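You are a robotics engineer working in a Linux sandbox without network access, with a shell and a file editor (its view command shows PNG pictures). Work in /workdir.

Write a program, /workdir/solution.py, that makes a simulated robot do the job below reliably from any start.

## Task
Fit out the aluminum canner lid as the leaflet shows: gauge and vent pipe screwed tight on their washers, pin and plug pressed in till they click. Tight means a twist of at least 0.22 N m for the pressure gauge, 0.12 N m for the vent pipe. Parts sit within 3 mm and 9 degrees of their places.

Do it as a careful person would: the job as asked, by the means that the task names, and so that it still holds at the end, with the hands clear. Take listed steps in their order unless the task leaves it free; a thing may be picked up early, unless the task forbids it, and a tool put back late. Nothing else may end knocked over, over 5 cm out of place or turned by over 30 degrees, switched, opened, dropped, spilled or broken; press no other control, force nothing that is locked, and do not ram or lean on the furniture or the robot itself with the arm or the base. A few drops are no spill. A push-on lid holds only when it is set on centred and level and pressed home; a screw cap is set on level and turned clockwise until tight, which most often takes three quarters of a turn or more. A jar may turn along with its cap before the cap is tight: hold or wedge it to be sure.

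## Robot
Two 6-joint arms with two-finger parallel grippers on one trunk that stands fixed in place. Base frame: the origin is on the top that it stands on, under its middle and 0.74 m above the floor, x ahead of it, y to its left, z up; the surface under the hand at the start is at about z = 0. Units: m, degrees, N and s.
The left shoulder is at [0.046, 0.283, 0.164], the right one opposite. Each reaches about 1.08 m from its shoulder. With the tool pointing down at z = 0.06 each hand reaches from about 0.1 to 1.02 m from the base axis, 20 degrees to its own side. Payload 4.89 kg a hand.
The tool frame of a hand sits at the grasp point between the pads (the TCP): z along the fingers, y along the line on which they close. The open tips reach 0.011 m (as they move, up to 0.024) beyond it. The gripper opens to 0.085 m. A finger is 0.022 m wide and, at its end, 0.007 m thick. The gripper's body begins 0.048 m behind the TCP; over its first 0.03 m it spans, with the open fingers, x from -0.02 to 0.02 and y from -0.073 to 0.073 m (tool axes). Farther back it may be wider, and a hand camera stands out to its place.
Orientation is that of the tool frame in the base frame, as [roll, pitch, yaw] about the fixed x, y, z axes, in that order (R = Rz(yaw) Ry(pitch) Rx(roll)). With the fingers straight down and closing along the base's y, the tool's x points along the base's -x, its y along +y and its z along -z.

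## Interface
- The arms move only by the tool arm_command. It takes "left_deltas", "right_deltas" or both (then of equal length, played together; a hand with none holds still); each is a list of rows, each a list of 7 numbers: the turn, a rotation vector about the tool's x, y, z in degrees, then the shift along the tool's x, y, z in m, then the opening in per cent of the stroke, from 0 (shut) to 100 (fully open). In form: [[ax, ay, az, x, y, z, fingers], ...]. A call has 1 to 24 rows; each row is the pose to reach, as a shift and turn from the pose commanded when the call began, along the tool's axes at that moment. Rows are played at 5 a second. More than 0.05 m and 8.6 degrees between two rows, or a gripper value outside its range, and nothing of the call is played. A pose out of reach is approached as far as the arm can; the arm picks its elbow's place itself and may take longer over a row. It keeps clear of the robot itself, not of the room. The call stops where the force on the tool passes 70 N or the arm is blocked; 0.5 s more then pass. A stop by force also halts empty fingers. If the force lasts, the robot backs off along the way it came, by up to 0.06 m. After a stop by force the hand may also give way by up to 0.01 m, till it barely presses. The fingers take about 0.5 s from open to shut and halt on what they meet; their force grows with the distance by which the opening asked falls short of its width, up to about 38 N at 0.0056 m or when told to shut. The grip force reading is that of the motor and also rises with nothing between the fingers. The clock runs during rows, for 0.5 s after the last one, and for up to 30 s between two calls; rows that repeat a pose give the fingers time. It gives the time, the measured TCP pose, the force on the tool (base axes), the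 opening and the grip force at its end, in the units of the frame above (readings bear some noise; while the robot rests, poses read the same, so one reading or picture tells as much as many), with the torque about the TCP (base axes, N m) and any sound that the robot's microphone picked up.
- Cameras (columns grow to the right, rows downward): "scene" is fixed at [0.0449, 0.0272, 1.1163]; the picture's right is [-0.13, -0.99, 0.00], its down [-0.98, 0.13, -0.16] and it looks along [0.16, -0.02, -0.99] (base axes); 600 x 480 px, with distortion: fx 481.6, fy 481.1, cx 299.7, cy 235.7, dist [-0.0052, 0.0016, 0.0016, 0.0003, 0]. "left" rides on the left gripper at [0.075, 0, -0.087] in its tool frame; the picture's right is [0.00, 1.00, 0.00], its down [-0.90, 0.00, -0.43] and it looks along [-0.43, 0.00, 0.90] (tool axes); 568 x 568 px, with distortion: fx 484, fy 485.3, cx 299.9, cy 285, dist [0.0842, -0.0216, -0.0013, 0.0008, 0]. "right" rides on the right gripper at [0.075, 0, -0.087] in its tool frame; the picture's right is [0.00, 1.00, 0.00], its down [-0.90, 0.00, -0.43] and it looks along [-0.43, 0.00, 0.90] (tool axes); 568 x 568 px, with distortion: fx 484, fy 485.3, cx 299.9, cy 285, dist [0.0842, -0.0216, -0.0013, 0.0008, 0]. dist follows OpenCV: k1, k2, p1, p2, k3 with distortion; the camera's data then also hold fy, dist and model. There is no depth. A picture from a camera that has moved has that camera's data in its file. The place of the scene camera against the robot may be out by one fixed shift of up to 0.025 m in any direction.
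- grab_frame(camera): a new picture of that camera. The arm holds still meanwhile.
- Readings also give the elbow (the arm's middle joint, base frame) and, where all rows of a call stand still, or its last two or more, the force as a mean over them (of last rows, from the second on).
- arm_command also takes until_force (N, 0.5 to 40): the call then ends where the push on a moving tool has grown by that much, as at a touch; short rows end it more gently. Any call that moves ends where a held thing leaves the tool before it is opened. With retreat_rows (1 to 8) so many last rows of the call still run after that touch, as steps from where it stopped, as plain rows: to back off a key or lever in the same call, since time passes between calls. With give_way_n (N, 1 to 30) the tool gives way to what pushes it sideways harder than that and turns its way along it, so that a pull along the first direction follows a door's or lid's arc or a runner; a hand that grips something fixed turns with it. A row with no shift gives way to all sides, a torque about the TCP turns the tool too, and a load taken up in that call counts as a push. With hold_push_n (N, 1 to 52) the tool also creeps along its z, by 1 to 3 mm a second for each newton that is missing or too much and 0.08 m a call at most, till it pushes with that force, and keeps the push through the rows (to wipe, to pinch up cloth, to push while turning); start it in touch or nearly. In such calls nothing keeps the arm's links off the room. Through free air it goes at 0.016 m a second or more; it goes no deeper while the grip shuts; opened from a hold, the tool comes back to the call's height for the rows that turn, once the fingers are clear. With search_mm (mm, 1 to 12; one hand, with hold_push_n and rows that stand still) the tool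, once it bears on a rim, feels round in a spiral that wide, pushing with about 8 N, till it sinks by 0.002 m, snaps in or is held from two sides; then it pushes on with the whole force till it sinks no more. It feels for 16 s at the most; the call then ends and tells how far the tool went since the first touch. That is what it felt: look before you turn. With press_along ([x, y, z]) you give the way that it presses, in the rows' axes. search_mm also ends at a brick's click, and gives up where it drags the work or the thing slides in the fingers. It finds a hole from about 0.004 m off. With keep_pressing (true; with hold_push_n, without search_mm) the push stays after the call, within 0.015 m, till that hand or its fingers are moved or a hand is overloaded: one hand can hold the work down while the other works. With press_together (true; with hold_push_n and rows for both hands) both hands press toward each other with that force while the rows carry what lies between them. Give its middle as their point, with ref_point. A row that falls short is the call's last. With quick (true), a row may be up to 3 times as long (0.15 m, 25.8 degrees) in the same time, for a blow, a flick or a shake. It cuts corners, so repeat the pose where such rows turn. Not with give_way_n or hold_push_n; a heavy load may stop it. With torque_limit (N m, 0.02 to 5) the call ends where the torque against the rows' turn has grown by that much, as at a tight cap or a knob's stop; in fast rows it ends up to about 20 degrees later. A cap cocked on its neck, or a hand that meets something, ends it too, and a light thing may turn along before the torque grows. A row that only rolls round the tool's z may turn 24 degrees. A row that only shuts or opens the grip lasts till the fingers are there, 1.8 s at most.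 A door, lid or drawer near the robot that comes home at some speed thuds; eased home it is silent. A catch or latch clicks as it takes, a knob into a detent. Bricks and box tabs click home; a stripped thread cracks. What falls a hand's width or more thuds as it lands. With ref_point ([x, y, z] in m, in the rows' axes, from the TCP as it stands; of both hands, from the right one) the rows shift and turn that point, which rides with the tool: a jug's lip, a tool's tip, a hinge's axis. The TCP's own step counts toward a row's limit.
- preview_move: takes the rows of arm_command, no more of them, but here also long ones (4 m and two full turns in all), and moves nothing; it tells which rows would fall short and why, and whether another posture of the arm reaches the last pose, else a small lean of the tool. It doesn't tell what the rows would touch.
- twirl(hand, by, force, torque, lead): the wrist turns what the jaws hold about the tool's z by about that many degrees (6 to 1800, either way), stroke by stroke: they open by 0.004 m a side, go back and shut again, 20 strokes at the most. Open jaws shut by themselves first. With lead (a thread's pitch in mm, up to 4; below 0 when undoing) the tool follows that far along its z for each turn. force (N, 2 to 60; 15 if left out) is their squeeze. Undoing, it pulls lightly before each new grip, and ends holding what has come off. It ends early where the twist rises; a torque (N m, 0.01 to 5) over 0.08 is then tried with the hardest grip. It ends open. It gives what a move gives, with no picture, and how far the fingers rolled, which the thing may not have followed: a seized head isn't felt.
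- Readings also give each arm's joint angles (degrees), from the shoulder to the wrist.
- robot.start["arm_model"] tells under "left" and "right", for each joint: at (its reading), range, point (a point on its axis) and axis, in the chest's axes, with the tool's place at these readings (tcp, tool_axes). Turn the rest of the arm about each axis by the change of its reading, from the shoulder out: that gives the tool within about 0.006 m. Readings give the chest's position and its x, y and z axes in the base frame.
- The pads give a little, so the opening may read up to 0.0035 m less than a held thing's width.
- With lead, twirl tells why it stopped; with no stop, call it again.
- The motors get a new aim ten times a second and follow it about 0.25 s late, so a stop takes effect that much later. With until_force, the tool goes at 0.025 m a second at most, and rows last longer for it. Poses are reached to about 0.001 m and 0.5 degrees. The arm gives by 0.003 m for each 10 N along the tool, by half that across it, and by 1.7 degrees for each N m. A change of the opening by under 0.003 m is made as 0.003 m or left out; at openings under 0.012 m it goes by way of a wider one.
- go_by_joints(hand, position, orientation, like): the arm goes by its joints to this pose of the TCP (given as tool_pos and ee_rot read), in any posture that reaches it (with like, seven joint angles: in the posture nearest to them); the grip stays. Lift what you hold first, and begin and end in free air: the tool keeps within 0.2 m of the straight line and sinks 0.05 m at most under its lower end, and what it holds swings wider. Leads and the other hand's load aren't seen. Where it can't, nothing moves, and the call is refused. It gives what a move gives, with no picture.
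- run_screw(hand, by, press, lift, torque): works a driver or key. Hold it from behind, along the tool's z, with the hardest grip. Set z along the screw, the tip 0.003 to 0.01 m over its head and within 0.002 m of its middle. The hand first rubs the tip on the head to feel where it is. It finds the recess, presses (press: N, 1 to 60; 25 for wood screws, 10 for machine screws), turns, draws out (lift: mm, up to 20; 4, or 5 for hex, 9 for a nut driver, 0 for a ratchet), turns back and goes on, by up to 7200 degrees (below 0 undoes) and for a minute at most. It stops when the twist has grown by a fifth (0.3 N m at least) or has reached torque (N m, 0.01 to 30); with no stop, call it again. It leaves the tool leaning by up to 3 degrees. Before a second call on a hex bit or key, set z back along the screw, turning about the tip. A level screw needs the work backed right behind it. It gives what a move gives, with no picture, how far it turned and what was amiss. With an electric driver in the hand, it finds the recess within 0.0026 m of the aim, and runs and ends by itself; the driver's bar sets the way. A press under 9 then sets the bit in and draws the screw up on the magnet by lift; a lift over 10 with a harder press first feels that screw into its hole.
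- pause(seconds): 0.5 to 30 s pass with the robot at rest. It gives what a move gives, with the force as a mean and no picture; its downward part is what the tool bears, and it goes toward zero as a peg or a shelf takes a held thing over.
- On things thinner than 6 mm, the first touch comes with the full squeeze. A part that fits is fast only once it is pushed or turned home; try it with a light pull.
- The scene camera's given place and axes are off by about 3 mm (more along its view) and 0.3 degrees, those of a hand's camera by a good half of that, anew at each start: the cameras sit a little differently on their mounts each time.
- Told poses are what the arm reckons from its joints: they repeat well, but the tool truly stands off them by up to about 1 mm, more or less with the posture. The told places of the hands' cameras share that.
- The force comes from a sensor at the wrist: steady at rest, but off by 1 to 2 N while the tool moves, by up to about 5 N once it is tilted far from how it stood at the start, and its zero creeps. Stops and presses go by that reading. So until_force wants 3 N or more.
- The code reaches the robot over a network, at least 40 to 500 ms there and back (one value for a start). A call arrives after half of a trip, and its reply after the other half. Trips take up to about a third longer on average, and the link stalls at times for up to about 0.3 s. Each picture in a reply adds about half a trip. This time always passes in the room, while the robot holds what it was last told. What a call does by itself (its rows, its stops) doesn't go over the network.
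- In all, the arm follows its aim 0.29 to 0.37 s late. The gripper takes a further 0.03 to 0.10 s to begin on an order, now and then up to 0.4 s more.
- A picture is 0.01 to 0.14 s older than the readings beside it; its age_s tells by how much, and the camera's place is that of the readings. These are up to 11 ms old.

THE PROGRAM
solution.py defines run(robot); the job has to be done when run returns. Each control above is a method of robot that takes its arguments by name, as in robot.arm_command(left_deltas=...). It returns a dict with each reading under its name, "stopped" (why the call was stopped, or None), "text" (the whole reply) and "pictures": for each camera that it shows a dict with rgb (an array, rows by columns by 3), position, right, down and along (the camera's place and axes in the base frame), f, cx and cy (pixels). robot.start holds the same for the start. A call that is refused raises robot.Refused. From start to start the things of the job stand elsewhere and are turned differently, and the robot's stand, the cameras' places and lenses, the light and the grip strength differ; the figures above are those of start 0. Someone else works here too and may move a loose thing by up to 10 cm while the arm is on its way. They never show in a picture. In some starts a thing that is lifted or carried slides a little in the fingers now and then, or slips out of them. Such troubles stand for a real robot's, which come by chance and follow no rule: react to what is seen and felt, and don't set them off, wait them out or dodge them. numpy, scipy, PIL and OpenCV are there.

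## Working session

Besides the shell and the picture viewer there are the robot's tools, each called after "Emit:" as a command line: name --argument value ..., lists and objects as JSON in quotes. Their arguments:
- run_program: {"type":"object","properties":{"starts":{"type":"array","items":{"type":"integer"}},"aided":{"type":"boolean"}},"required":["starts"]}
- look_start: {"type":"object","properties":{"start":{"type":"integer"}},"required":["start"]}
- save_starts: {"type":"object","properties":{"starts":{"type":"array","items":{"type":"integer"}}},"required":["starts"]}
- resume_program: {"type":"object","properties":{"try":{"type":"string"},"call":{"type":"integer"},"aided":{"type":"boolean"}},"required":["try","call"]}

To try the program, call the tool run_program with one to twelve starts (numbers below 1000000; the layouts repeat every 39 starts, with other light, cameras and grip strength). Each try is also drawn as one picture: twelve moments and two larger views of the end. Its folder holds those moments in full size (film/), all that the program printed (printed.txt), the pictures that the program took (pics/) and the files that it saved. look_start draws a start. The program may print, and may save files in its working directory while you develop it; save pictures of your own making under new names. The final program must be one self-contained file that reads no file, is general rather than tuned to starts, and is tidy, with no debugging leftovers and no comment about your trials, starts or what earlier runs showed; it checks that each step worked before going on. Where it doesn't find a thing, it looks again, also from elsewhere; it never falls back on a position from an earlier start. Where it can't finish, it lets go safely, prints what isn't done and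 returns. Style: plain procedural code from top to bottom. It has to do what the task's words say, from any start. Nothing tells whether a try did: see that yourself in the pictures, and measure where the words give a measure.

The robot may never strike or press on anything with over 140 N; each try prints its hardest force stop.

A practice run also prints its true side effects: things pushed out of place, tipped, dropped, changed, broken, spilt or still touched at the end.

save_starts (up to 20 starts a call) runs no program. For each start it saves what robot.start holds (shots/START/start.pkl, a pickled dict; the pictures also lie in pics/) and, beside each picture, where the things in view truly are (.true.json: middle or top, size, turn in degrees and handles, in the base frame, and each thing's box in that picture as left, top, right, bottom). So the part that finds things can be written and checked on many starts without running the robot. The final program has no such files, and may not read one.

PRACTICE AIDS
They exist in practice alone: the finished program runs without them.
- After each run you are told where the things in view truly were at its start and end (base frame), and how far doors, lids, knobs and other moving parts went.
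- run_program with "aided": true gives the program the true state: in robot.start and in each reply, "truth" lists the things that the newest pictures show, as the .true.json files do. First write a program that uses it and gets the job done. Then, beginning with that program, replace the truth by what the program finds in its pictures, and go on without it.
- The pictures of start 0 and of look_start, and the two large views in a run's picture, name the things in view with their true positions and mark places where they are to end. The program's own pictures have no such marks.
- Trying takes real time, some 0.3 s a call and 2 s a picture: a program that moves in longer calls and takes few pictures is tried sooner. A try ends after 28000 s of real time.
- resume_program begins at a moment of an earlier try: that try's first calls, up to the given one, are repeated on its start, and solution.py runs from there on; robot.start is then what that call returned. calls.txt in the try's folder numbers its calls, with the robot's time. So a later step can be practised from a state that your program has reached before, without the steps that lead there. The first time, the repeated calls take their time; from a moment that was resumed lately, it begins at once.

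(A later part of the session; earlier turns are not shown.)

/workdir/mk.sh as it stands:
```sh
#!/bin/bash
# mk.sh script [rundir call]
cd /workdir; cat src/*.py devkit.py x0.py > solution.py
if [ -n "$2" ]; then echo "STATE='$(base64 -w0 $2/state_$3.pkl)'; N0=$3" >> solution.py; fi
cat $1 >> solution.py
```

```bash
cd /workdir && cat src/e_see.py src/f_lid.py src/g_fit.py
```

```text
# ---------------------------------------------------------------- pictures

def snap(hand):
    """A picture from a hand's camera at rest, with what is needed to measure in it."""
    picture = cell["robot"].grab_frame(camera=hand)["pictures"][hand]
    cell["last view"] = make_view(hand, picture)
    return cell["last view"]


def make_view(hand, picture):
    matrix = np.array([[picture["f"], 0, picture["cx"]], [0, picture.get("fy", picture["f"]), picture["cy"]], [0, 0, 1]])
    dist = np.array(picture.get("dist", np.zeros(5)), float)
    rgb = cv2.undistort(np.asarray(picture["rgb"], np.float32), matrix, dist)
    return {"hand": hand, "rgb": rgb, "matrix": matrix, "tool": pose_of(hand), "width": width_of(hand)}


def camera_of(view):
    return compose(view["tool"], cell["mount"][view["hand"]])


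def project(view, points, camera=None):
    """Pixels of points given in the base frame."""
    pixels = place(invert(camera or camera_of(view)), points) @ view["matrix"].T
    return pixels[..., :2] / np.maximum(pixels[..., 2:], 1e-3)


def overhead(view, image, centre, half, pitch):
    """An image of the view as it lies on the level plane through centre: columns along x, rows along y."""
    count = int(round(half / pitch))
    steps = np.arange(-count, count + 1) * pitch
    grid = np.stack([*np.meshgrid(steps, steps), np.zeros((len(steps),) * 2)], axis=2) + centre
    return cv2.remap(image, project(view, grid).astype(np.float32), None, cv2.INTER_LINEAR)


def disc(diameter):
    return cv2.getStructuringElement(cv2.MORPH_ELLIPSE, (int(diameter) | 1,) * 2)


def dark_spots(view, centre, half, pitch=0.4 * MM):
    """Middles and diameters of the round dark holes in a lighter surface that lies level with centre."""
    grey = overhead(view, view["rgb"].max(axis=2), centre, half, pitch)
    size = int(0.017 / pitch) | 1
    around = cv2.morphologyEx(cv2.GaussianBlur(grey, (0, 0), 1), cv2.MORPH_CLOSE, np.ones((size, size)))
    darkness = 1 - grey / (around + 1)
    cores = cv2.morphologyEx(np.uint8((darkness > 0.5) & (around > 70)), cv2.MORPH_OPEN, disc(0.005 / pitch))
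    count, labels, stats, _ = cv2.connectedComponentsWithStats(cores)
    spots = []
    for label in range(1, count):
        left, top, wide, high, _ = stats[label]
        window = np.s_[max(top - 4, 0):top + high + 4, max(left - 4, 0):left + wide + 4]
        core = np.uint8(labels[window] == label)
        depth = np.median(darkness[window][core > 0])
        weight = np.clip((darkness[window] / depth - 0.3) / 0.4, 0, 1) * cv2.dilate(core, disc(5))
        moments = cv2.moments(weight)
        low, up = np.linalg.eigvalsh([[moments["mu20"], moments["mu11"]], [moments["mu11"], moments["mu02"]]])
        if low > 0.6 * up:
            middle = np.array([moments["m10"], moments["m01"]]) / moments["m00"] + [window[1].start, window[0].start]
            spots.append((centre + np.r_[(middle - len(grey) // 2) * pitch, 0], 2 * np.sqrt(moments["m00"] / np.pi) * pitch))
    return spots


# ---------------------------------------------------------------- the lid and the blocks

# The lid's holes, by the part that goes in: x, y, z on the lid, and the diameter.
LID_HOLES = {"pin": (-74, -4, 29.5, 8.5), "plug": (74, -4, 29.5, 12.5), "gauge": (0, 42, 29.5, 10.4), "vent": (0, -48, 29.5, 10.4)}


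def level_pose(x, y, yaw):
    return np.array([x, y, 0.0]), turn("z", yaw)


def align(own, seen):
    """The level pose that brings points of a thing nearest to where they were seen."""
    own, seen = (np.asarray(points)[:, :2] @ [1, 1j] for points in (own, seen))
    swing = np.vdot(own - own.mean(), seen - seen.mean())
    origin = seen.mean() - own.mean() * swing / abs(swing)
    return level_pose(origin.real, origin.imag, np.angle(swing, deg=True))


def match_pattern(pattern, candidates, slack):
    """The pose that puts most points of a pattern on one of their candidates, and those candidates."""
    best, best_score = (None, {}), 0
    for a, b in itertools.combinations(pattern, 2):
        for seen in itertools.product(candidates[a], candidates[b]):
            if abs(norm(seen[0][:2] - seen[1][:2]) - norm(pattern[a][:2] - pattern[b][:2])) > 2 * slack:
                continue
            pose, found, score = align([pattern[a], pattern[b]], seen), {}, 0
            for name, points in candidates.items():
                misses = [norm((point - place(pose, pattern[name]))[:2]) for point in points]
                if misses and min(misses) < slack:
                    found[name], score = points[np.argmin(misses)], score + 1 - 0.5 * min(misses) / slack
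            if score > best_score:
                best, best_score = (align([pattern[name] for name in found], list(found.values())), found), score
    return best


def see_lid(view, near, half):
    """The lid's pose and its marks as a view shows them: three holes at least, where a fitted pin or plug counts double."""
    pattern = {name: np.array(hole[:3]) * MM for name, hole in LID_HOLES.items()}
    spots = dark_spots(view, np.r_[near[:2], 0.0295], half)
    candidates = {name: [point for point, size in spots if abs(size / MM - hole[3]) < 1.2] for name, hole in LID_HOLES.items()}
    heads = {"pin", "plug"} & set(cell["fitted"])
    for name in heads:
        material, size = TELLTALES[name]
        points = blobs(view, material, size * MM, np.r_[near[:2], LID_TOP + 0.008], half)
        fits = [see_seated([view], name, (np.r_[point[:2], LID_TOP], np.eye(3))) for point in points]
        candidates[name] = [pose[0] for score, pose in fits if score > LIKELY]
    pose, found = match_pattern(pattern, candidates, 0.003)
    return (pose, found) if len(found) + len(heads & set(found)) > 2 else (None, {})


def fit_mount(hand, views, lid):
    """Where a camera sits on its hand and where the lid is, from the lid's holes in views all round; None if they disagree."""
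    sights = [(view, LID_HOLES[name][:3], project(view, point)) for view in views
              for name, point in see_lid(view, lid[0], 0.12)[1].items()]

    def mount(x):
        return CAMERA_PLACE + x[:3] * MM, CAMERA_AXES @ Rotation.from_rotvec(x[3:6], degrees=True).as_matrix()

    def errors(x):
        pose = level_pose(x[6] * MM, x[7] * MM, x[8])
        misses = [project(view, place(pose, np.array(hole) * MM), compose(view["tool"], mount(x))) - pixel
                  for view, hole, pixel in sights]
        return np.r_[np.ravel(misses), x[:3] * 0.1, x[3:6]]

    fit = least_squares(errors, np.r_[np.zeros(6), lid[0][:2] / MM, heading(lid[1][:, 0])], loss="soft_l1")
    print('mount',hand,len(sights),fit.x,round(np.sqrt(np.mean(fit.fun[:-6] ** 2)),2)) #D
    if len(sights) < 20 or np.sqrt(np.mean(fit.fun[:-6] ** 2)) > 0.8:
        return None
    return mount(fit.x), level_pose(fit.x[6] * MM, fit.x[7] * MM, fit.x[8])


def calibrate(hand):
    """Rolls the wrist over the lid at two heights to measure the camera's place."""
    views, lid = [], cell["lid"]
    park(HANDS[hand == "left"])
    for height, rolls in ((0.22, (135, 45, -45, -135)), (0.125, (-135, -45, 45, 135))):
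        joints = inverse(hand, lid[0] + height * UP, tool_axes(0))[0]
        for roll in rolls:
            goal = np.r_[joints[:5], roll]
            if clearance(hand, goal, STROKE, known_solids())[0] > 0.005:
                travel_to_joints(hand, goal)
                views.append(snap(hand))
    fit = fit_mount(hand, views, lid)
    if fit is None:
        raise Setback(f"the {hand} camera could not be measured")
    cell["mount"][hand], cell["lid"] = fit


# ---------------------------------------------------------------- shapes

def lathe(material, *outline):
    """A convex round piece from (height, radius) pairs in mm: material, points and the surface normals there."""
    outline = np.array([(outline[0][0], 0), *outline, (outline[-1][0], 0)]) * MM
    spokes = np.array([direction(angle) for angle in range(0, 360, 15)])
    points, normals = [], []
    for a, b in zip(outline, outline[1:]):
        rise, spread = (b - a) / norm(b - a)
        points += [a[0] * UP + a[1] * spokes, b[0] * UP + b[1] * spokes]
        normals += [rise * spokes - spread * UP] * 2
    return material, np.vstack(points), np.vstack(normals)


def cuboid(material, xs, ys, zs):
    return material, np.array(list(itertools.product(xs, ys, zs))) * MM, None


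def moved(piece, pose):
    return piece[0], place(pose, piece[1]), None if piece[2] is None else piece[2] @ pose[1].T


def annulus(material, inner, outer, height):
    return [lathe(material, (0, outer), (height, outer)), lathe("gap", (0, inner)), lathe("gap", (height, inner))]


# Each part stands along its z, with z = 0 at the face that it is seated on.
DIAL = moved(lathe("steel", (-11.5, 26), (-10, 27), (10, 27), (11.5, 26)), (0.043 * UP, turn("x", 90)))
THREAD = lathe("gold", (-11, 4), (-10, 4.8), (0, 4.8))
SHEET = (np.array([0.0, 0.0, 0.133]), turn("y", -54))
SHAPES = {
    "pin": [lathe("steel", (-13, 3), (-10, 4), (0, 4)), lathe("gold", (0, 8.5), (11, 8.5), (12, 7.5))],
    "plug": [lathe("black", (-9, 4.5), (-5.5, 6), (0, 6)), lathe("black", (0, 11), (8, 11), (11, 6))],
    "vent": [THREAD, lathe("gold", (0, 9.3), (11, 9.3)), lathe("steel", (11, 3.25), (36, 3.25), (38, 2.5))],
    "gauge": [THREAD, lathe("gold", (0, 11.7), (11, 11.7)), lathe("gold", (11, 6), (17, 6)), DIAL],
    "regulator": [lathe("steel", (0, 19), (4, 19)), lathe("steel", (4, 9.75), (27, 9.75), (31, 8.25)),
                  lathe("black", (31, 8.25), (45, 8.25), (47, 6))],
    "ring": annulus("steel", 10.5, 20, 10),
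    "red washer": annulus("red", 5.75, 13, 3),
    "blue washer": annulus("blue", 5.75, 10, 3),
    "block": [cuboid("wood", (-85, 85), (-30, 30), (0, 18))],
    "bar": [cuboid("wood", (-5, 5), (-26, 26), (0, 8))],
    "leaflet": [moved(cuboid("neutral", (-164, -90), (-210, 210), (0,)), SHEET),
                moved(cuboid("paper", (-90, -40), (-240, 240), (0,)), SHEET)],
}
SHAPES.update({"seated " + kind: [piece for piece in pieces if piece[1][:, 2].min() > -MM] for kind, pieces in SHAPES.items()})
# The tilts at which a thing comes to rest, each with the headings worth trying.
ALL_ROUND, HALF_ROUND = range(0, 360, 20), range(0, 180, 15)
RESTS = {
    "pin": {90: ALL_ROUND, 180: [0]}, "plug": {0: [0], 180: [0], 90: ALL_ROUND}, "vent": {90: ALL_ROUND, 0: [0]},
    "gauge": {90: ALL_ROUND, 0: HALF_ROUND}, "regulator": {0: [0], 103: ALL_ROUND}, "ring": {0: [0]},
    "red washer": {0: [0]}, "blue washer": {0: [0]}, "block": {0: HALF_ROUND}, "leaflet": {0: range(-30, 31, 6)},
}


@functools.lru_cache(None)
def points_of(kind):
    return np.vstack([piece[1] for piece in SHAPES[kind]])


@functools.lru_cache(None)
def middle_of(kind):
    points = points_of(kind)
    return (points.min(axis=0) + points.max(axis=0)) / 2


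@functools.lru_cache(None)
def span_of(kind):
    return np.linalg.norm(points_of(kind) - middle_of(kind), axis=1).max()


def resting(kind, spot, yaw, tilt):
    """The pose of a thing that rests on a spot, its middle straight above it. Upright on a block, it stands in a hole."""
    axes = turn("z", yaw) @ turn("x", tilt)
    position = spot - axes @ middle_of(kind)
    position[2] = spot[2] - (0 if tilt == 0 and spot[2] == BLOCK_TOP else (points_of(kind) @ axes[2]).min())
    return position, axes


# ---------------------------------------------------------------- fitting shapes to pictures

def ramp(values, no, yes):
    return np.clip((values - no) / (yes - no) * 2 - 1, -1, 1)


def fill_hull(image, pixels, value):
    if len(pixels) > 2:
        cv2.fillConvexPoly(image, cv2.convexHull(np.int32(np.clip(pixels, -1e4, 1e4) * 16)), value, shift=4)


def table_tint(views):
    """The logarithmic colour of the table, which fills most of these views."""
    colours = np.log(np.vstack([view["rgb"][20:330:4, 20:-20:4].reshape(-1, 3) for view in views]) + 4)
    return np.median(colours - colours[:, 1:2], axis=0)


def hidden_in(view):
    """Marks the pixels that show the fingers or the picture's empty margin."""
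    hidden = cv2.dilate(np.uint8(view["rgb"].max(axis=2) == 0), disc(5))
    tip, half = tip_reach(view["width"]) / MM, view["width"] / 2 / MM
    for side in (-1, 1):
        pad = cuboid(None, (-11.5, 11.5), (half, half + 8.5), (tip + 0.5, tip - 40))[1]
        link = np.vstack([cuboid(None, (-8, 8), (half + 5, half + 13), (tip - 5,))[1],
                          cuboid(None, (-20, 20), (half + 5, half + 50), (tip - 40, -48))[1]])
        for points in (pad, link):
            fill_hull(hidden, project(view, place(view["tool"], points * [1, side, 1])), 1)
    return hidden


def colour_maps(view):
    """For each material, how much every pixel looks like it: from -1 to 1, and 0 where the view is hidden."""
    if "maps" not in view:
        colours = np.log(cv2.GaussianBlur(view["rgb"], (0, 0), 0.8) + 4) - cell["tint"][view["hand"]]
        red, blue, light = colours[..., 0] - colours[..., 1], colours[..., 2] - colours[..., 1], colours.mean(axis=2)
        shown = np.float32(1 - hidden_in(view))
        table = (np.abs(red) < 0.08) & (np.abs(blue) < 0.12) & (shown > 0)
        light -= np.median(light[table]) if table.sum() > 500 else np.median(light) - 0.75
        neutral = np.minimum(ramp(red, -0.07, -0.19), ramp(blue, -0.15, 0.0))
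        maps = {"neutral": neutral, "steel": np.minimum(neutral, ramp(light, -0.5, -0.1)),
                "black": np.minimum(neutral, ramp(light, 0.3, -0.1)), "gold": ramp(blue, -0.45, -0.8),
                "wood": np.minimum(ramp(blue, -0.1, -0.3), ramp(blue, -0.9, -0.7)),
                "red": np.minimum(ramp(red, 0.2, 0.6), ramp(blue, -0.6, -0.3)),
                "blue": ramp(blue - red, 0.55, 0.95)}
        view["maps"] = {material: np.float32(values * shown) for material, values in maps.items()}
    return view["maps"]


def window(view, kind, centre, half, pitch, ignore=()):
    """The overhead colour maps round a point, for the materials of one kind of thing."""
    materials = {piece[0] for piece in SHAPES[kind]} & set(colour_maps(view)) - set(ignore)
    return {"eye": camera_of(view)[0], "centre": centre, "pitch": pitch,
            "maps": {material: overhead(view, view["maps"][material], centre, half, pitch) for material in sorted(materials)}}


def regions(sight, kind, pose, size):
    """For each material, where a thing would show it in a window, and the margin round it, which would not.

    Bare steel counts only where it mirrors the room; elsewhere it takes the colour of what is beneath.
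    """
    names, eye, plane = list(sight["maps"]), sight["eye"], sight["centre"]
    labels, outlines = np.zeros((size, size), np.uint8), np.zeros((len(names), size, size), np.uint8)
    eye_height = place(invert(pose), eye)[2]
    for material, points, normals in sorted(SHAPES[kind], key=lambda piece: -abs(piece[1][:, 2].mean() - eye_height)):
        rays = place(pose, points) - eye
        pixels = (eye + rays * (plane[2] - eye[2]) / np.minimum(rays[:, 2:], -MM) - plane)[:, :2] / sight["pitch"] + size // 2
        fill_hull(labels, pixels, 0 if material == "gap" else 255)
        if material in names:
            fill_hull(outlines[names.index(material)], pixels, 1)
            if material == "steel":
                normals = normals @ pose[1].T
                facing = -np.sum(rays * normals, axis=1)
                pixels = pixels[(facing > 0) & (rays[:, 2] + 2 * facing * normals[:, 2] > 0.25 * rays[:, 2])]
            fill_hull(labels, pixels, names.index(material) + 1)
    reach = np.ones((2 * max(2, int(0.1 * span_of(kind) / sight["pitch"])) + 1,) * 2, np.uint8)
    outside = np.uint8(labels == 0)
    return [(sight["maps"][name], np.uint8(labels == i + 1), cv2.dilate(outlines[i], reach) & outside)
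            for i, name in enumerate(names)]


def likeness(sights, kind, pose):
    """How well windows agree with a thing at a pose: 1 at best, about 0 for none."""
    total = 0.0
    for sight in sights:
        parts = regions(sight, kind, pose, len(next(iter(sight["maps"].values()))))
        scores = [(cv2.mean(values, inside)[0] - cv2.mean(values, margin)[0]) / 2 for values, inside, margin in parts]
        total += np.average(scores, weights=[cv2.countNonZero(inside) ** 0.3 + 1e-6 for _, inside, _ in parts])
    return float(total / len(sights))


def refine(views, kind, pose, motions, stiffness=0.0, ignore=(), fineness=70):
    """The best likeness near a pose and the pose that has it.

    Each motion is a row of a shift in mm and a turn about the thing's middle in degrees, in the base frame.
    """
    middle, span = place(pose, middle_of(kind)), span_of(kind)
    sights = [window(view, kind, middle, 2 * span, span / fineness, ignore) for view in views]

    def stepped(x):
        motion = x @ motions
        swing = Rotation.from_rotvec(motion[3:], degrees=True).as_matrix()
        return middle + motion[:3] * MM + swing @ (pose[0] - middle), swing @ pose[1]

    def cost(x):
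        return np.sum(stiffness * x ** 2) - likeness(sights, kind, stepped(x))

    x = np.zeros(len(motions))
    for reach in (span / 0.012, span / 0.04):
        simplex = x + np.vstack([0 * x, np.eye(len(x))]) * reach
        x = minimize(cost, x, method="Nelder-Mead", options={"initial_simplex": simplex, "xatol": reach / 12, "fatol": 1}).x
    return likeness(sights, kind, stepped(x)), stepped(x)


def level_motions(kind, pose):
    """The ways in which a resting thing can lie differently: along x, along y and, unless it stands round, in heading."""
    motions = np.eye(6)[[0, 1, 5]] * [1, 1, 1, 1, 1, 0.06 / span_of(kind)]
    return motions[:2] if abs(pose[1][2, 2]) > 0.99 and len(RESTS[kind].get(0, [0])) == 1 else motions


def scan(view, kind, spot, reach, ignore=()):
    """For each resting tilt, the pose within reach of a spot that a coarse search likes best, with its likeness."""
    span = span_of(kind)
    pitch, found = span / 14, []
    for tilt, yaws in RESTS[kind].items():
        centre = place(resting(kind, spot, 0, tilt), middle_of(kind))
        sight, best = window(view, kind, centre, 2 * span + reach, pitch, ignore), (0.0, None)
        if max(values.max() for values in sight["maps"].values()) < 0.3:
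            continue
        for yaw in yaws:
            pose = resting(kind, spot, yaw, tilt)
            parts = regions(sight, kind, pose, 57)
            scores = [cv2.matchTemplate(values, np.float32(inside / (inside.sum() + 1) - margin / (margin.sum() + 1)), cv2.TM_CCORR)
                      for values, inside, margin in parts]
            scores = np.average(scores, axis=0, weights=[inside.sum() ** 0.3 + 1e-6 for _, inside, _ in parts]) / 2
            _, score, _, peak = cv2.minMaxLoc(scores)
            if score > best[0]:
                best = score, shifted(pose, np.r_[(np.array(peak) - len(scores) // 2) * pitch, 0])
        found += [best] if best[1] else []
    return found
```

```bash
cd /workdir && cat src/h_world.py src/i_look.py src/j_hands.py
```

```text
# ---------------------------------------------------------------- what stands where

LID_TOP, LID_RADIUS, BLOCK_TOP = 0.030, 0.135, 0.018
PARTS = ("plug", "pin", "blue washer", "red washer", "vent", "gauge", "regulator", "ring 1", "ring 2")
LIKELY = 0.5
# The material that gives a thing away, and the size in mm of the patch that it makes.
TELLTALES = {"pin": ("gold", 14), "plug": ("black", 20), "vent": ("gold", 16), "gauge": ("steel", 42), "ring": ("steel", 36),
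             "regulator": ("black", 16), "red washer": ("red", 24), "blue washer": ("blue", 20), "block": ("wood", 80)}


def kind_of(name):
    return name.rstrip(" 12")


def middle(name, pose=None):
    return place(pose or cell["things"][name], middle_of(kind_of(name)))


def solids_of(kind, pose):
    """Boxes and cylinders that fill a thing."""
    solids = []
    for material, points, normals in SHAPES[kind]:
        size, centre = np.ptp(points, axis=0), (points.min(axis=0) + points.max(axis=0)) / 2
        if normals is None:
            solids.append(box(compose(pose, (centre, np.eye(3))), *size))
        elif abs(size[0] - size[1]) > MM:
            solids.append(cylinder(compose(pose, (centre, turn("x", 90))), size[0] / 2, size[1]))
        elif material != "gap":
            solids.append(cylinder(compose(pose, (centre, np.eye(3))), size[0] / 2, size[2]))
    return solids


def lid_solids():
    if cell["lid"] is None:
        return []
    pose = shifted(cell["lid"], LID_TOP / 2 * UP)
    return [cylinder(pose, LID_RADIUS, LID_TOP), box(pose, 0.336, 0.08, LID_TOP)]


def leaflet_solids():
    """The leaflet with some room round it; till it has been seen, the whole back of the table."""
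    if "leaflet" not in cell["things"]:
        return [box((np.array([0.7, 0, 0.135]), np.eye(3)), 0.36, 0.9, 0.27)]
    return [box(compose(compose(cell["things"]["leaflet"], SHEET), (-0.04 * UP, np.eye(3))), 0.345, 0.44, 0.11)]


def known_solids(without=()):
    """Everything on the table, but for what a hand holds, and the wall behind it."""
    solids = lid_solids() + leaflet_solids() + [box((np.array([1.32, 0, 0.5]), np.eye(3)), 1.0, 3.0, 1.0)]
    for name, pose in cell["things"].items():
        if name not in (*without, cell["held"], "leaflet"):
            solids += solids_of(kind_of(name), pose)
    return solids


def load_balls(hand):
    """Balls that fill what a hand holds, in the tool's axes."""
    if cell["held"] is None or cell["holder"] != hand:
        return None
    balls = []
    for (centre, axes), (radius, half) in solids_of(kind_of(cell["held"]), cell["in hand"]):
        size = min(radius, half)
        steps = np.linspace(-1, 1, 5)[:, None] * (half - size) * axes[:, 2]
        rim = [axes @ direction(angle) * (radius - size) for angle in range(0, 360, 45)]
        balls += [np.r_[centre + step, size] for step in (steps if half > radius else rim)]
    return np.array(balls)


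def clutter_height():
    return 0.085 if "leaflet" not in cell["things"] else max([0.05] + [
        place(pose, points_of(kind_of(name)))[:, 2].max() for name, pose in cell["things"].items()
        if name in PARTS and name not in cell["fitted"] and name != cell["held"]])


def support(point):
    """The spot under a point on which a thing would rest: on the lid, a block, a bar or the table."""
    carriers = lid_solids()[:1] + [solids_of(kind_of(name), pose)[0] for name, pose in cell["things"].items()
                                   if kind_of(name) in ("block", "bar")]
    tops = [centre[2] + half[-1] for (centre, axes), half in carriers
            if distance_to(((centre, axes), half), np.r_[point[:2], centre[2]]) < 0]
    return np.r_[point[:2], round(max(tops, default=0.0), 4)]


def robot_solids():
    """The trunk and the feet of both arms."""
    feet = [cylinder((cell["base"][hand] * [1, 1, 0.7], np.eye(3)), 0.072, 0.23) for hand in HANDS]
    return trunk_solids() + feet


def in_line_of_sight(eye, points, solids):
    """For rows of points, whether no solid lies between them and the eye."""
    rays = eye + np.linspace(0, 1, 40)[:, None, None] * (np.atleast_2d(points) - eye)
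    return np.all([distance_to(solid, rays).min(axis=0) > 0.004 for solid in solids], axis=0)


def screens():
    return robot_solids() + (leaflet_solids() if "leaflet" in cell["things"] else [])


def shown_in(view, points):
    """For rows of points, whether the view has them in plain sight."""
    pixels = project(view, np.atleast_2d(points))
    columns, rows = np.clip(pixels, 0, np.array(view["rgb"].shape[1::-1]) - 1).astype(int).T
    return (hidden_in(view)[rows, columns] == 0) & in_line_of_sight(camera_of(view)[0], points, screens())


def unseen_on(spot):
    """Steel cannot be told from the lid."""
    return ("steel",) if spot[2] > LID_TOP - MM else ()


def blobs(view, material, size, centre, half):
    """Points near centre round which a view shows a patch of a material, about this size."""
    pitch = size / 10
    values = overhead(view, colour_maps(view)[material], centre, half + size, pitch)
    contrast = cv2.GaussianBlur(values, (0, 0), 4) - cv2.GaussianBlur(values, (0, 0), 10)
    rows, columns = np.nonzero((contrast > 0.3) & (contrast == cv2.dilate(contrast, np.ones((25, 25)))))
    order = np.argsort(-contrast[rows, columns])
    points = centre + (np.stack([columns, rows, 0 * rows], axis=1)[order] - [len(values) // 2] * np.array([1, 1, 0])) * pitch
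    return points[shown_in(view, points)][:8] if len(points) else []


def sightings(views, kind, centre=np.array([0.35, 0, 0]), half=0.72, on_lid=False):
    """Likeness and pose wherever the views show something like a thing of this kind, the likeliest first."""
    material, size = TELLTALES[kind]
    rough, reach = [], 0.06 if kind == "ring" else 0.012 + 0.6 * span_of(kind)
    for view in views:
        for point in blobs(view, material, size * MM, np.r_[centre[:2], 0.02], half):
            spot = support(point) * [1, 1, kind != "block"]
            if "washer" in kind and spot[2] == BLOCK_TOP and "bar 1" not in cell["things"]:
                spot[2] += 0.008
            on_handle = any(distance_to(solid, point) < 0 for solid in lid_solids()[1:]) and spot[2] == 0
            if not on_handle and (not unseen_on(spot) or on_lid and material != "steel"):
                rough += [(*entry, view, unseen_on(spot)) for entry in scan(view, kind, spot, reach, unseen_on(spot))]
    found = []
    for score, pose, view, ignore in sorted(rough, key=lambda entry: -entry[0]):
        if score > 0.25 and len(found) < 8 and sum(norm(middle(kind, pose) - middle(kind, other)) < 0.025 for _, other in found) < 2:
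            found.append(refine([view], kind, pose, level_motions(kind, pose), ignore=ignore, fineness=35))
    return sorted(found, key=lambda entry: -entry[0])


def see_seated(views, kind, pose):
    """The likeness and pose of a part that sits on the lid near a pose."""
    return refine(views, "seated " + kind, pose, np.eye(6)[:2], ignore=("steel",))


def see_leaflet(views):
    """The leaflet's pose, from all views at once, since each shows only a piece of it."""
    rough = [entry for view in views for y in (-0.25, 0, 0.25) for entry in scan(view, "leaflet", np.array([0.6, y, 0]), 0.14)]
    motions = level_motions("leaflet", (None, np.eye(3)))
    fits = [refine(views, "leaflet", pose, motions, fineness=40) for _, pose in sorted(rough, key=lambda entry: -entry[0])[:5]]
    return max(fits, key=lambda entry: entry[0], default=(0, None))


# ---------------------------------------------------------------- looking round

# Survey views for the left hand (mirrored for the right one): the point looked at, heading and lean.
SURVEYS = ([((0.47, 0.40), 0, -10), ((0.45, 0.02), 0, -10), ((0.17, 0.14), -90, -15), ((0.12, -0.28), -90, 10)],
           [((0.36, 0.52), 60, -15), ((0.62, 0.30), -40, 0), ((0.30, -0.12), -60, -25), ((0.03, -0.2), -120, 10),
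            ((0.22, -0.48), -90, 25)])


def viewing_pose(point, distance, yaw, lean):
    """The tool pose that has a point in the middle of the hand camera's picture."""
    axes = tool_axes(yaw, lean)
    return point - axes @ (CAMERA_PLACE + distance * CAMERA_AXES[:, 2]), axes


def survey_views(plan):
    views = []
    for hand in sorted(HANDS, key=lambda hand: np.abs(joints_of(hand) - PARKED).max() < 5):
        cell["opening"][hand] = STROKE
        for (x, y), yaw, lean in plan:
            side = mirror(hand)[1]
            try:
                travel(hand, viewing_pose(np.array([x, y * side, 0]), 0.46, yaw * side, lean))
                views.append(snap(hand))
            except Setback as trouble:
                print("Skipped a view:", trouble)
    return views


def look_at(point, earlier=(), distance=0.2, hands=HANDS, without=(), along=None):
    """A close view of a point, from well aside of the earlier ones, or as nearly along a level line as may be."""
    poses = [viewing_pose(point, distance, yaw, lean) for lean in (0, -12, 12, -25, 25, 38) for yaw in range(0, 360, 15)]
    eyes = np.array([place(pose, CAMERA_PLACE) for pose in poses])
    solids, best = known_solids(), (np.inf, None, None)
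    costs = np.array([angle_between(pose[1][:, 2], -UP) / 25 for pose in poses])
    blinds = known_solids(without) + robot_solids()
    costs += [4 * (not in_line_of_sight(eye, point + 0.1 * (eye - point), blinds)[0]) for eye in eyes]
    for view in earlier:
        costs += [max(0, 46 - angle_between(eye - point, camera_of(view)[0] - point)) / 8 for eye in eyes]
    if along is not None:
        costs += 8 * np.maximum(0.6 - np.abs((eyes - point) @ along) / distance, 0)
    for hand in hands:
        joints = inverse(hand, *map(np.array, zip(*poses)))
        free = clearance(hand, joints, STROKE, solids, load_balls(hand)) > 0.008
        total = np.where(free, costs + np.abs(joints - joints_of(hand)).max(axis=1) / 150, np.inf)
        best = min(best, (total.min(), hand, poses[total.argmin()]), key=lambda entry: entry[0])
    if best[1] is None:
        raise Setback("there is no way to look there")
    if load_balls(best[1]) is None:
        cell["opening"][best[1]] = STROKE
    travel(best[1], best[2])
    return snap(best[1])


def set_lid(pose):
    """Notes where the lid is, and with it the parts on it."""
    cell["lid"] = pose
    for name, seat in cell["fitted"].items():
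        cell["things"][name] = compose(pose, seat)


def taken(kind, pose, name):
    """Whether a sighting is of something else that is known."""
    others = [solid for other, where in cell["things"].items() if other != name and other in PARTS and other != cell["held"]
              for solid in solids_of(kind_of(other), where)]
    return any(distance_to(solid, middle(kind, pose)) < 0.003 for solid in others)


def note_parts(views, names, **where):
    """Gives each of these parts the likeliest sighting that no other thing accounts for."""
    found = [(score - 0.15 * bool(unseen_on(support(pose[0]))), kind, pose) for kind in sorted({kind_of(name) for name in names})
             for score, pose in sightings(views, kind, **where)]
    for name in names:
        cell["things"].pop(name, None)
    for score, kind, pose in sorted(found, key=lambda entry: -entry[0]):
        wanted = [name for name in names if kind_of(name) == kind and name not in cell["things"]]
        doubted = any(other == kind and norm(point - middle(kind, pose)) < 0.02 for other, point in cell["false"])
        if wanted and score > 0.45 and not doubted and not taken(kind, pose, wanted[0]):
            cell["things"][wanted[0]] = pose


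def note_furniture(views):
    """Finds the leaflet and the lid."""
    score, pose = see_leaflet(views)
    if score * len(views) > 0.6:
        cell["things"]["leaflet"] = pose
    lids = [see_lid(view, np.array([0.35, 0]), 0.33) for view in views]
    pose, marks = max(lids, key=lambda entry: len(entry[1]), default=(None, {}))
    if pose:
        set_lid(pose)


def note_blocks(views):
    """Finds the blocks and the holes in them, as points on each block with their diameters."""
    found = []
    for score, pose in sightings(views, "block"):
        if score > 0.45 and all(norm(pose[0] - other[0]) > 0.055 for other in found):
            found.append(pose)
    for name in [name for name in cell["things"] if kind_of(name) in ("block", "bar")]:
        del cell["things"][name]
    cell["holes"] = []
    for name, pose in zip(("block 1", "block 2"), found):
        cell["things"][name] = pose
        spots = [(place(invert(pose), point), size) for view in views if shown_in(view, pose[0] + BLOCK_TOP * UP)[0]
                 for point, size in dark_spots(view, pose[0] + BLOCK_TOP * UP, 0.1) if size > 0.008]
        spots = [(point, size) for point, size in spots if abs(point[0]) < 0.075 and abs(point[1]) < 0.02]
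        while spots:
            same = [spot for spot in spots if norm(spot[0] - spots[0][0]) < 0.008]
            spots = [spot for spot in spots if norm(spot[0] - same[0][0]) >= 0.008]
            cell["holes"].append((name, np.mean([spot[0] for spot in same], axis=0), np.median([spot[1] for spot in same])))


def note_bars():
    """A washer that lies above a block has a bar under it, across the block."""
    for number, washer in (("1", "blue washer"), ("2", "red washer")):
        pose = cell["things"].get(washer)
        for name, block in list(cell["things"].items()):
            if pose and kind_of(name) == "block" and washer not in cell["fitted"]:
                along, across, _ = place(invert(block), pose[0])
                if abs(along) < 0.085 and abs(across) < 0.03:
                    cell["things"]["bar " + number] = place(block, [along, 0, BLOCK_TOP]), block[1]


def take_stock(views):
    """Finds everything that is not yet on the lid."""
    note_blocks(views)
    note_parts(views, [name for name in PARTS if name not in cell["fitted"]], on_lid=True)
    note_bars()


def look_round(thorough=False):
    views = survey_views(SURVEYS[0] + SURVEYS[1] * thorough)
    note_furniture(views)
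    take_stock(views)


def face_forward(pose):
    """The standing gauge's pose, turned so that its printed face looks along its -y."""
    centre = place(pose, 0.043 * UP)
    view = look_at(centre, without=["gauge"], along=pose[1][:, 1])
    side = np.sign((camera_of(view)[0] - centre) @ pose[1][:, 1])
    x, z = np.meshgrid(*[np.arange(-20, 20, 0.4)] * 2)
    pixels = project(view, place(pose, np.stack([x, 0 * x + 11.5 * side, z + 43], axis=2) * MM))
    grey = cv2.remap(view["rgb"].mean(axis=2), pixels.astype(np.float32), None, cv2.INTER_LINEAR)
    strokes = grey < 0.8 * cv2.morphologyEx(cv2.GaussianBlur(grey, (0, 0), 0.7), cv2.MORPH_CLOSE, disc(9))
    printed = strokes[np.hypot(x, z) < 19].mean() > 0.04
    print('  face',side,round(strokes[np.hypot(x, z) < 19].mean(),3),round((camera_of(view)[0] - centre) @ pose[1][:, 1]/0.2,2)); cv2.imwrite(f"face{cell['robot'].n}.png",np.hstack([grey,strokes*255])[::-1]) #D
    return pose if printed == (side < 0) else (pose[0], pose[1] @ turn("z", 180))


def inspect(name, point):
    """Looks at a point from two sides; the likeness and pose of the part there."""
    kind, spot = kind_of(name), support(point)
    ignore, views = unseen_on(spot), [look_at(point, without=[name])]
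    rough = scan(views[0], kind, spot, 0.025, ignore)
    if max([score for score, _ in rough], default=0) < 0.3:
        return 0.0, None
    views.append(look_at(point, views, without=[name]))
    missing = [other for other in PARTS if other not in cell["things"]]
    if missing:
        note_parts(views, missing, centre=point, half=0.1)
    score, pose = max((refine(views, kind, pose, level_motions(kind, pose), ignore=ignore) for _, pose in rough), key=lambda entry: entry[0])
    axes = pose[1].T if kind == "gauge" else np.array([np.cross(UP, pose[1][:, 2]), UP])
    tipping = np.vstack([np.eye(6)[:3], np.c_[0 * axes, axes * 0.1 / span_of(kind)]])
    loose_score, loose = refine(views, kind, pose, tipping, 2e-4, ignore)
    print('  inspect', name, round(score,2), round(loose_score,2), middle(name,pose)*1e3, (middle(name,loose)-middle(name,pose))*1e3, round(angle_between(pose[1][:,2],UP)), round(angle_between(pose[1][:,2],loose[1][:,2]),1)); terr(name,pose) #D
    if "washer" in kind:
        bars = [bar for other, bar in cell["things"].items() if kind_of(other) == "bar" and norm(bar[0] - pose[0]) < 0.025]
        return score, (pose[0], (bars + [pose])[0][1])
    return (loose_score, loose) if loose_score > score + 0.05 else (score, pose)


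def locate(name):
    """Finds a loose part exactly: where it was last seen, or else after looking all round again."""
    for attempt in range(5):
        if name in cell["things"]:
            point = middle(name)
            score, pose = inspect(name, point)
            if score > LIKELY:
                cell["things"][name] = pose
                return
            if attempt:
                cell["false"].append((kind_of(name), point))
        print('  survey for',name) #D
        look_round(thorough=attempt > 0)
    raise Setback(f"the {name} is not to be found")


# ---------------------------------------------------------------- planning grasps

# Where the pads meet a part: the ends of that line and the width there in mm, and the turns about its axis that will do.
ANY_SPIN, ALONG_BAR = range(0, 360, 15), (70, 90, 110, 250, 270, 290)
GRIPS = {"pin": ((0, 0, 0), (0, 0, 11), 17, ANY_SPIN), "plug": ((0, 0, 0), (0, 0, 8), 22, ANY_SPIN),
         "vent": ((0, 0, 18), (0, 0, 35), 6.5, ANY_SPIN), "gauge": ((0, -10, 43), (0, 10, 43), 54, (0, 180)),
         "regulator": ((0, 0, 10), (0, 0, 27), 19.5, ANY_SPIN), "ring": ((0, 0, 1), (0, 0, 9), 40, ANY_SPIN),
         "red washer": ((0, 0, 0), (0, 0, 3), 26, ALONG_BAR), "blue washer": ((0, 0, 0), (0, 0, 3), 20, ALONG_BAR)}
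SCREWING_GRIPS = {"vent": ((0, 0, 0), (0, 0, 11), 17.3, range(30, 360, 60)), "gauge": ((0, 0, 46), (0, 0, 66), 23, (90, 270))}
# The lowest level on a part, in mm, that the fingers may come to if they are to set it in its place.
LOWEST = {"pin": 0.5, "plug": 0.5, "vent": 13, "regulator": 6}
PAD_HALF_WIDTH = 0.011
HOVER = 0.06
YAWS = range(0, 360, 15)


def backed(pose, distance):
    """A tool pose drawn back along the fingers."""
    return shifted(pose, -distance * pose[1][:, 2])


def rolled(pose, angle):
    """A tool pose turned about the fingers, clockwise as seen from behind."""
    return pose[0], pose[1] @ turn("z", angle)


def floor_under(pose, height):
    """A level in the base frame, as an upward direction and a height in a part's own axes."""
    return pose[1][2], height - pose[0][2]


def hold_on(grip_line, axes, floors):
    """How good the best grip with these tool axes is, and its tool pose on the part; the tips stay above the floors."""
    first, last, width = (np.array(value) * MM for value in grip_line[:3])
    line = (np.linspace(first, last, 7) - (first + last) / 2) @ axes
    across, depth = (grid.ravel() for grid in np.meshgrid(np.arange(-10, 10.1, 0.5) * MM, np.arange(-4, 16, 0.25) * MM))
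    cover = np.minimum(PAD_HALF_WIDTH - np.abs(line[:, :1] - across), depth - line[:, 2:])
    worth = np.clip(cover / (0.1 * width + 0.002) + 0.3, 0, 1.3).mean(axis=0) - np.abs(across) - 0.5 * depth
    tips = (first + last) / 2 + np.outer(across, axes[:, 0]) + np.outer(depth, axes[:, 2])
    for up, lowest in floors:
        worth[tips @ up - PAD_HALF_WIDTH * abs(axes[:, 0] @ up) - (width / 2 + 0.007) * abs(axes[:, 1] @ up) < lowest] = -1
    best = worth.argmax()
    return worth[best], (tips[best] - tip_reach(width) * axes[:, 2], axes)


def ease_of(hand, tools, opening, spot, without=()):
    """For tool poses over a spot: how freely the hand gets there and away, or -inf where it does not."""
    solids = [(shifted(pose, -0.006 * UP), half) if distance_to((pose, half), spot - MM * UP) < 0 else (pose, half)
              for pose, half in known_solids(without)]
    positions, axes = map(np.array, zip(*tools))
    joints = inverse(hand, positions, axes)
    gaps = clearance(hand, joints, opening, solids)
    for back, up in ((0.012, 0), (0.03, 0), (HOVER, 0), (0, 0.02), (0, HOVER)):
        free = gaps > MM
        if free.any():
            way = inverse(hand, positions[free] - back * axes[free, :, 2] + up * UP, axes[free])
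            gaps[free] = np.minimum(gaps[free], clearance(hand, way, opening, solids))
    strain = np.sum(((joints[:, [2, 4, 5]] - [100, 90, 0]) / [110, 120, 400]) ** 2, axis=1)
    return np.where(gaps > MM, 150 * np.minimum(gaps, 0.008) - strain, -np.inf)


def grasps(name, pose, goal):
    """The ways to take a part so that it can be set down like the goal pose, the best first.

    Without a goal, it is the grip for screwing, straight from above.
    """
    kind = kind_of(name)
    grip_line = GRIPS[kind] if goal else SCREWING_GRIPS[kind]
    width, gap = grip_line[2] * MM, -0.01 * MM if "washer" in kind else 1.5 * MM
    spot, holds = support(middle(name, pose)), []
    floors = [(UP, LOWEST.get(kind, -99) * MM if goal else gap)]
    if goal and goal[0][2] < LID_TOP - MM:
        floors.append(floor_under(goal, support(middle(name, goal))[2] + gap))
    skews = range(-60, 61, 15) if goal and kind == "gauge" else [0]
    for pitch, skew in itertools.product(range(-170, 181, 10) if goal else [0], skews):
        canonical = turn("y", skew) @ tool_axes(90, pitch)
        if goal and (goal[1] @ canonical)[2, 2] > -0.15:
            continue
        for spin in grip_line[3]:
            about = np.zeros(3), turn("z", spin)
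            turned = compose(pose, about)
            axes = turned[1] @ canonical
            if abs(axes[2, 1]) < (0.2 if kind == "gauge" else 0.135) and axes[2, 2] < -0.15:
                worth, hold = hold_on(grip_line, canonical, floors + [floor_under(turned, spot[2] + gap)])
                if worth > 0.3:
                    leans = np.array([angle_between(axes[:, 2], -UP), angle_between((goal or pose)[1] @ canonical[:, 2], -UP)])
                    worth = 1.5 * worth - np.sum(leans / 50 + (leans / 150) ** 2) - abs(skew) / 40
                    holds.append((worth, compose(about, hold), hold if goal else compose(about, hold)))
    found = []
    cell["things"][name], known = pose, cell["things"].get(name)
    for hand, room in itertools.product(HANDS, (0.006, 0.003) if holds else ()):
        opening = max(width + 2 * room, 0.013)
        ease = ease_of(hand, [compose(pose, hold[1]) for hold in holds], opening, spot)
        found += [{"worth": worth + free + 20 * room, "hand": hand, "hold": now, "later": later, "opening": opening, "width": width}
                  for (worth, now, later), free in zip(holds, ease) if free > -np.inf]
    cell["things"][name] = known
    return sorted(found, key=lambda grasp: -grasp["worth"])


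def best_setting(name, hand, hold, width, goals):
    """Of the goal poses for a part, the one that a hand with this hold reaches most freely, and how freely."""
    tools = [shifted(compose(goal, hold), 0.004 * UP) for goal in goals]
    ease = ease_of(hand, tools, width + 0.01, support(goals[0][0]), [name])
    return ease.max(), goals[ease.argmax()]


def plan_transfer(name, pose, goals, screwing=False):
    """A grasp and a goal that go together, or None."""
    best, settings = (-np.inf, None), {}
    for grasp in grasps(name, pose, None if screwing else goals[0]):
        key = grasp["hand"], grasp["later"][1].tobytes()
        if key not in settings and (len(settings) < 12 or best[1] is None and len(settings) < 40):
            settings[key] = best_setting(name, grasp["hand"], grasp["later"], grasp["width"], goals)
            best = max(best, (grasp["worth"] + settings[key][0], (grasp, settings[key][1])), key=lambda entry: entry[0])
    return best[1]


def free_spots(name, count=3):
    """Open places on the table, well within reach."""
    grid = np.array([(x, y, 0.0) for x in np.arange(0.25, 0.62, 0.025) for y in np.arange(-0.5, 0.51, 0.025)])
    solids = known_solids([name]) + robot_solids()
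    room = np.min([distance_to(solid, grid + 0.012 * UP) for solid in solids], axis=0)
    aside = np.linalg.norm(grid - middle(name), axis=1)
    worth, spots = np.minimum(room, 0.11) - 0.04 * aside - 0.15 * np.abs(grid[:, 0] - 0.42), []
    for _ in range(count):
        spots.append(grid[worth.argmax()])
        worth[np.linalg.norm(grid - spots[-1], axis=1) < 0.12] = -1
    return spots


def socket_goals(name):
    """Poses in which a threaded part stands in a free hole of a block."""
    holes = [place(cell["things"][block], point) for block, point, size in cell["holes"] if 0.0104 < size < 0.0125]
    others = [solid for other in PARTS if other != name and other in cell["things"]
              for solid in solids_of(kind_of(other), cell["things"][other])]
    holes = [hole for hole in holes if all(distance_to(solid, hole + 0.005 * UP) > 0.015 for solid in others)]
    if not holes:
        raise Setback(f"there is no hole to stand the {name} in")
    return [(hole, turn("z", yaw)) for hole in holes for yaw in YAWS]


def plan_staging(name, goals):
    """A grasp and a pose on the open table from which the part can be brought to one of the goals."""
    kind, pose = kind_of(name), cell["things"][name]
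    tilts = [sign * tilt for tilt in RESTS[kind] for sign in (1, -1) if 45 < tilt < 135 or sign > 0 and kind not in SCREWING_GRIPS]
    for spot, tilt, yaw in itertools.product(free_spots(name), tilts, range(0, 360, 45)):
        staged = resting(kind, spot, yaw, tilt)
        plan = plan_transfer(name, pose, [staged])
        if plan and plan_transfer(name, staged, goals):
            return plan
    raise Setback(f"the {name} cannot be reached")
```

```bash
cd /workdir && ./mk.sh x1.py && python3 -c "import ast;ast.parse(open('solution.py').read())" && cat devkit.py | head -40 && cat sec.sh stops.py && nproc && free -g | head -2
```

```text
import pickle as _pk, time as _tm
class _Rec:
    def __init__(s,r): s._r=r; s.start=r.start; s.Refused=r.Refused; s._f=open('log.pkl','wb'); _pk.dump(('start',{},r.start),s._f); s.n=0; s.truth={}; s._t(r.start)
    def _t(s,r):
        s.last_truth=r.get('truth') or []
        for t in s.last_truth: s.truth[t['name']]=t
    def __getattr__(s,n):
        f=getattr(s._r,n)
        def g(**k):
            r=f(**k); _pk.dump((n,k,r),s._f); s._f.flush(); s._t(r); s.n+=1
            return r
        return g
np.set_printoptions(precision=4,suppress=True,linewidth=170)
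#!/bin/bash
# sec.sh run pattern [maxlines] : prints the debug sections whose header matches
awk -v p="$2" '/^=====/{on=($0 ~ p)} on' runs/$1*/dbg.txt | cut -c1-${4:-150} | head -${3:-60}
import sys,glob,logs,numpy as np
np.set_printoptions(precision=1,suppress=True,linewidth=200)
for d in sorted(glob.glob('runs/'+sys.argv[1]+'*')):
    L=logs.load(d); last=None
    for i,(n,k,r) in enumerate(L):
        s=r.get('stopped') or ''
        odd=s and 'changed by as much' not in s and 'torque grew' not in s and 'twist at the wrist' not in s
        heard=r.get('heard')
        if odd or (heard and heard!='snap') or 'out of reach' in r.get('text',''):
            h=k.get('hand') or ('left' if 'left_deltas' in k else 'right')
            print(d[5:],i,n[:5],h,len(k.get(h+'_deltas',[])),r['time'],np.array(r[h+'_tool_pos'])*1e3,r[h+'_ee_rot'],'w',round(r[h+'_grip_width']*1e3,1),heard or '',s[:110])
2
               total        used        free      shared  buff/cache   available
Mem:               3           0           3           0           0           3
```

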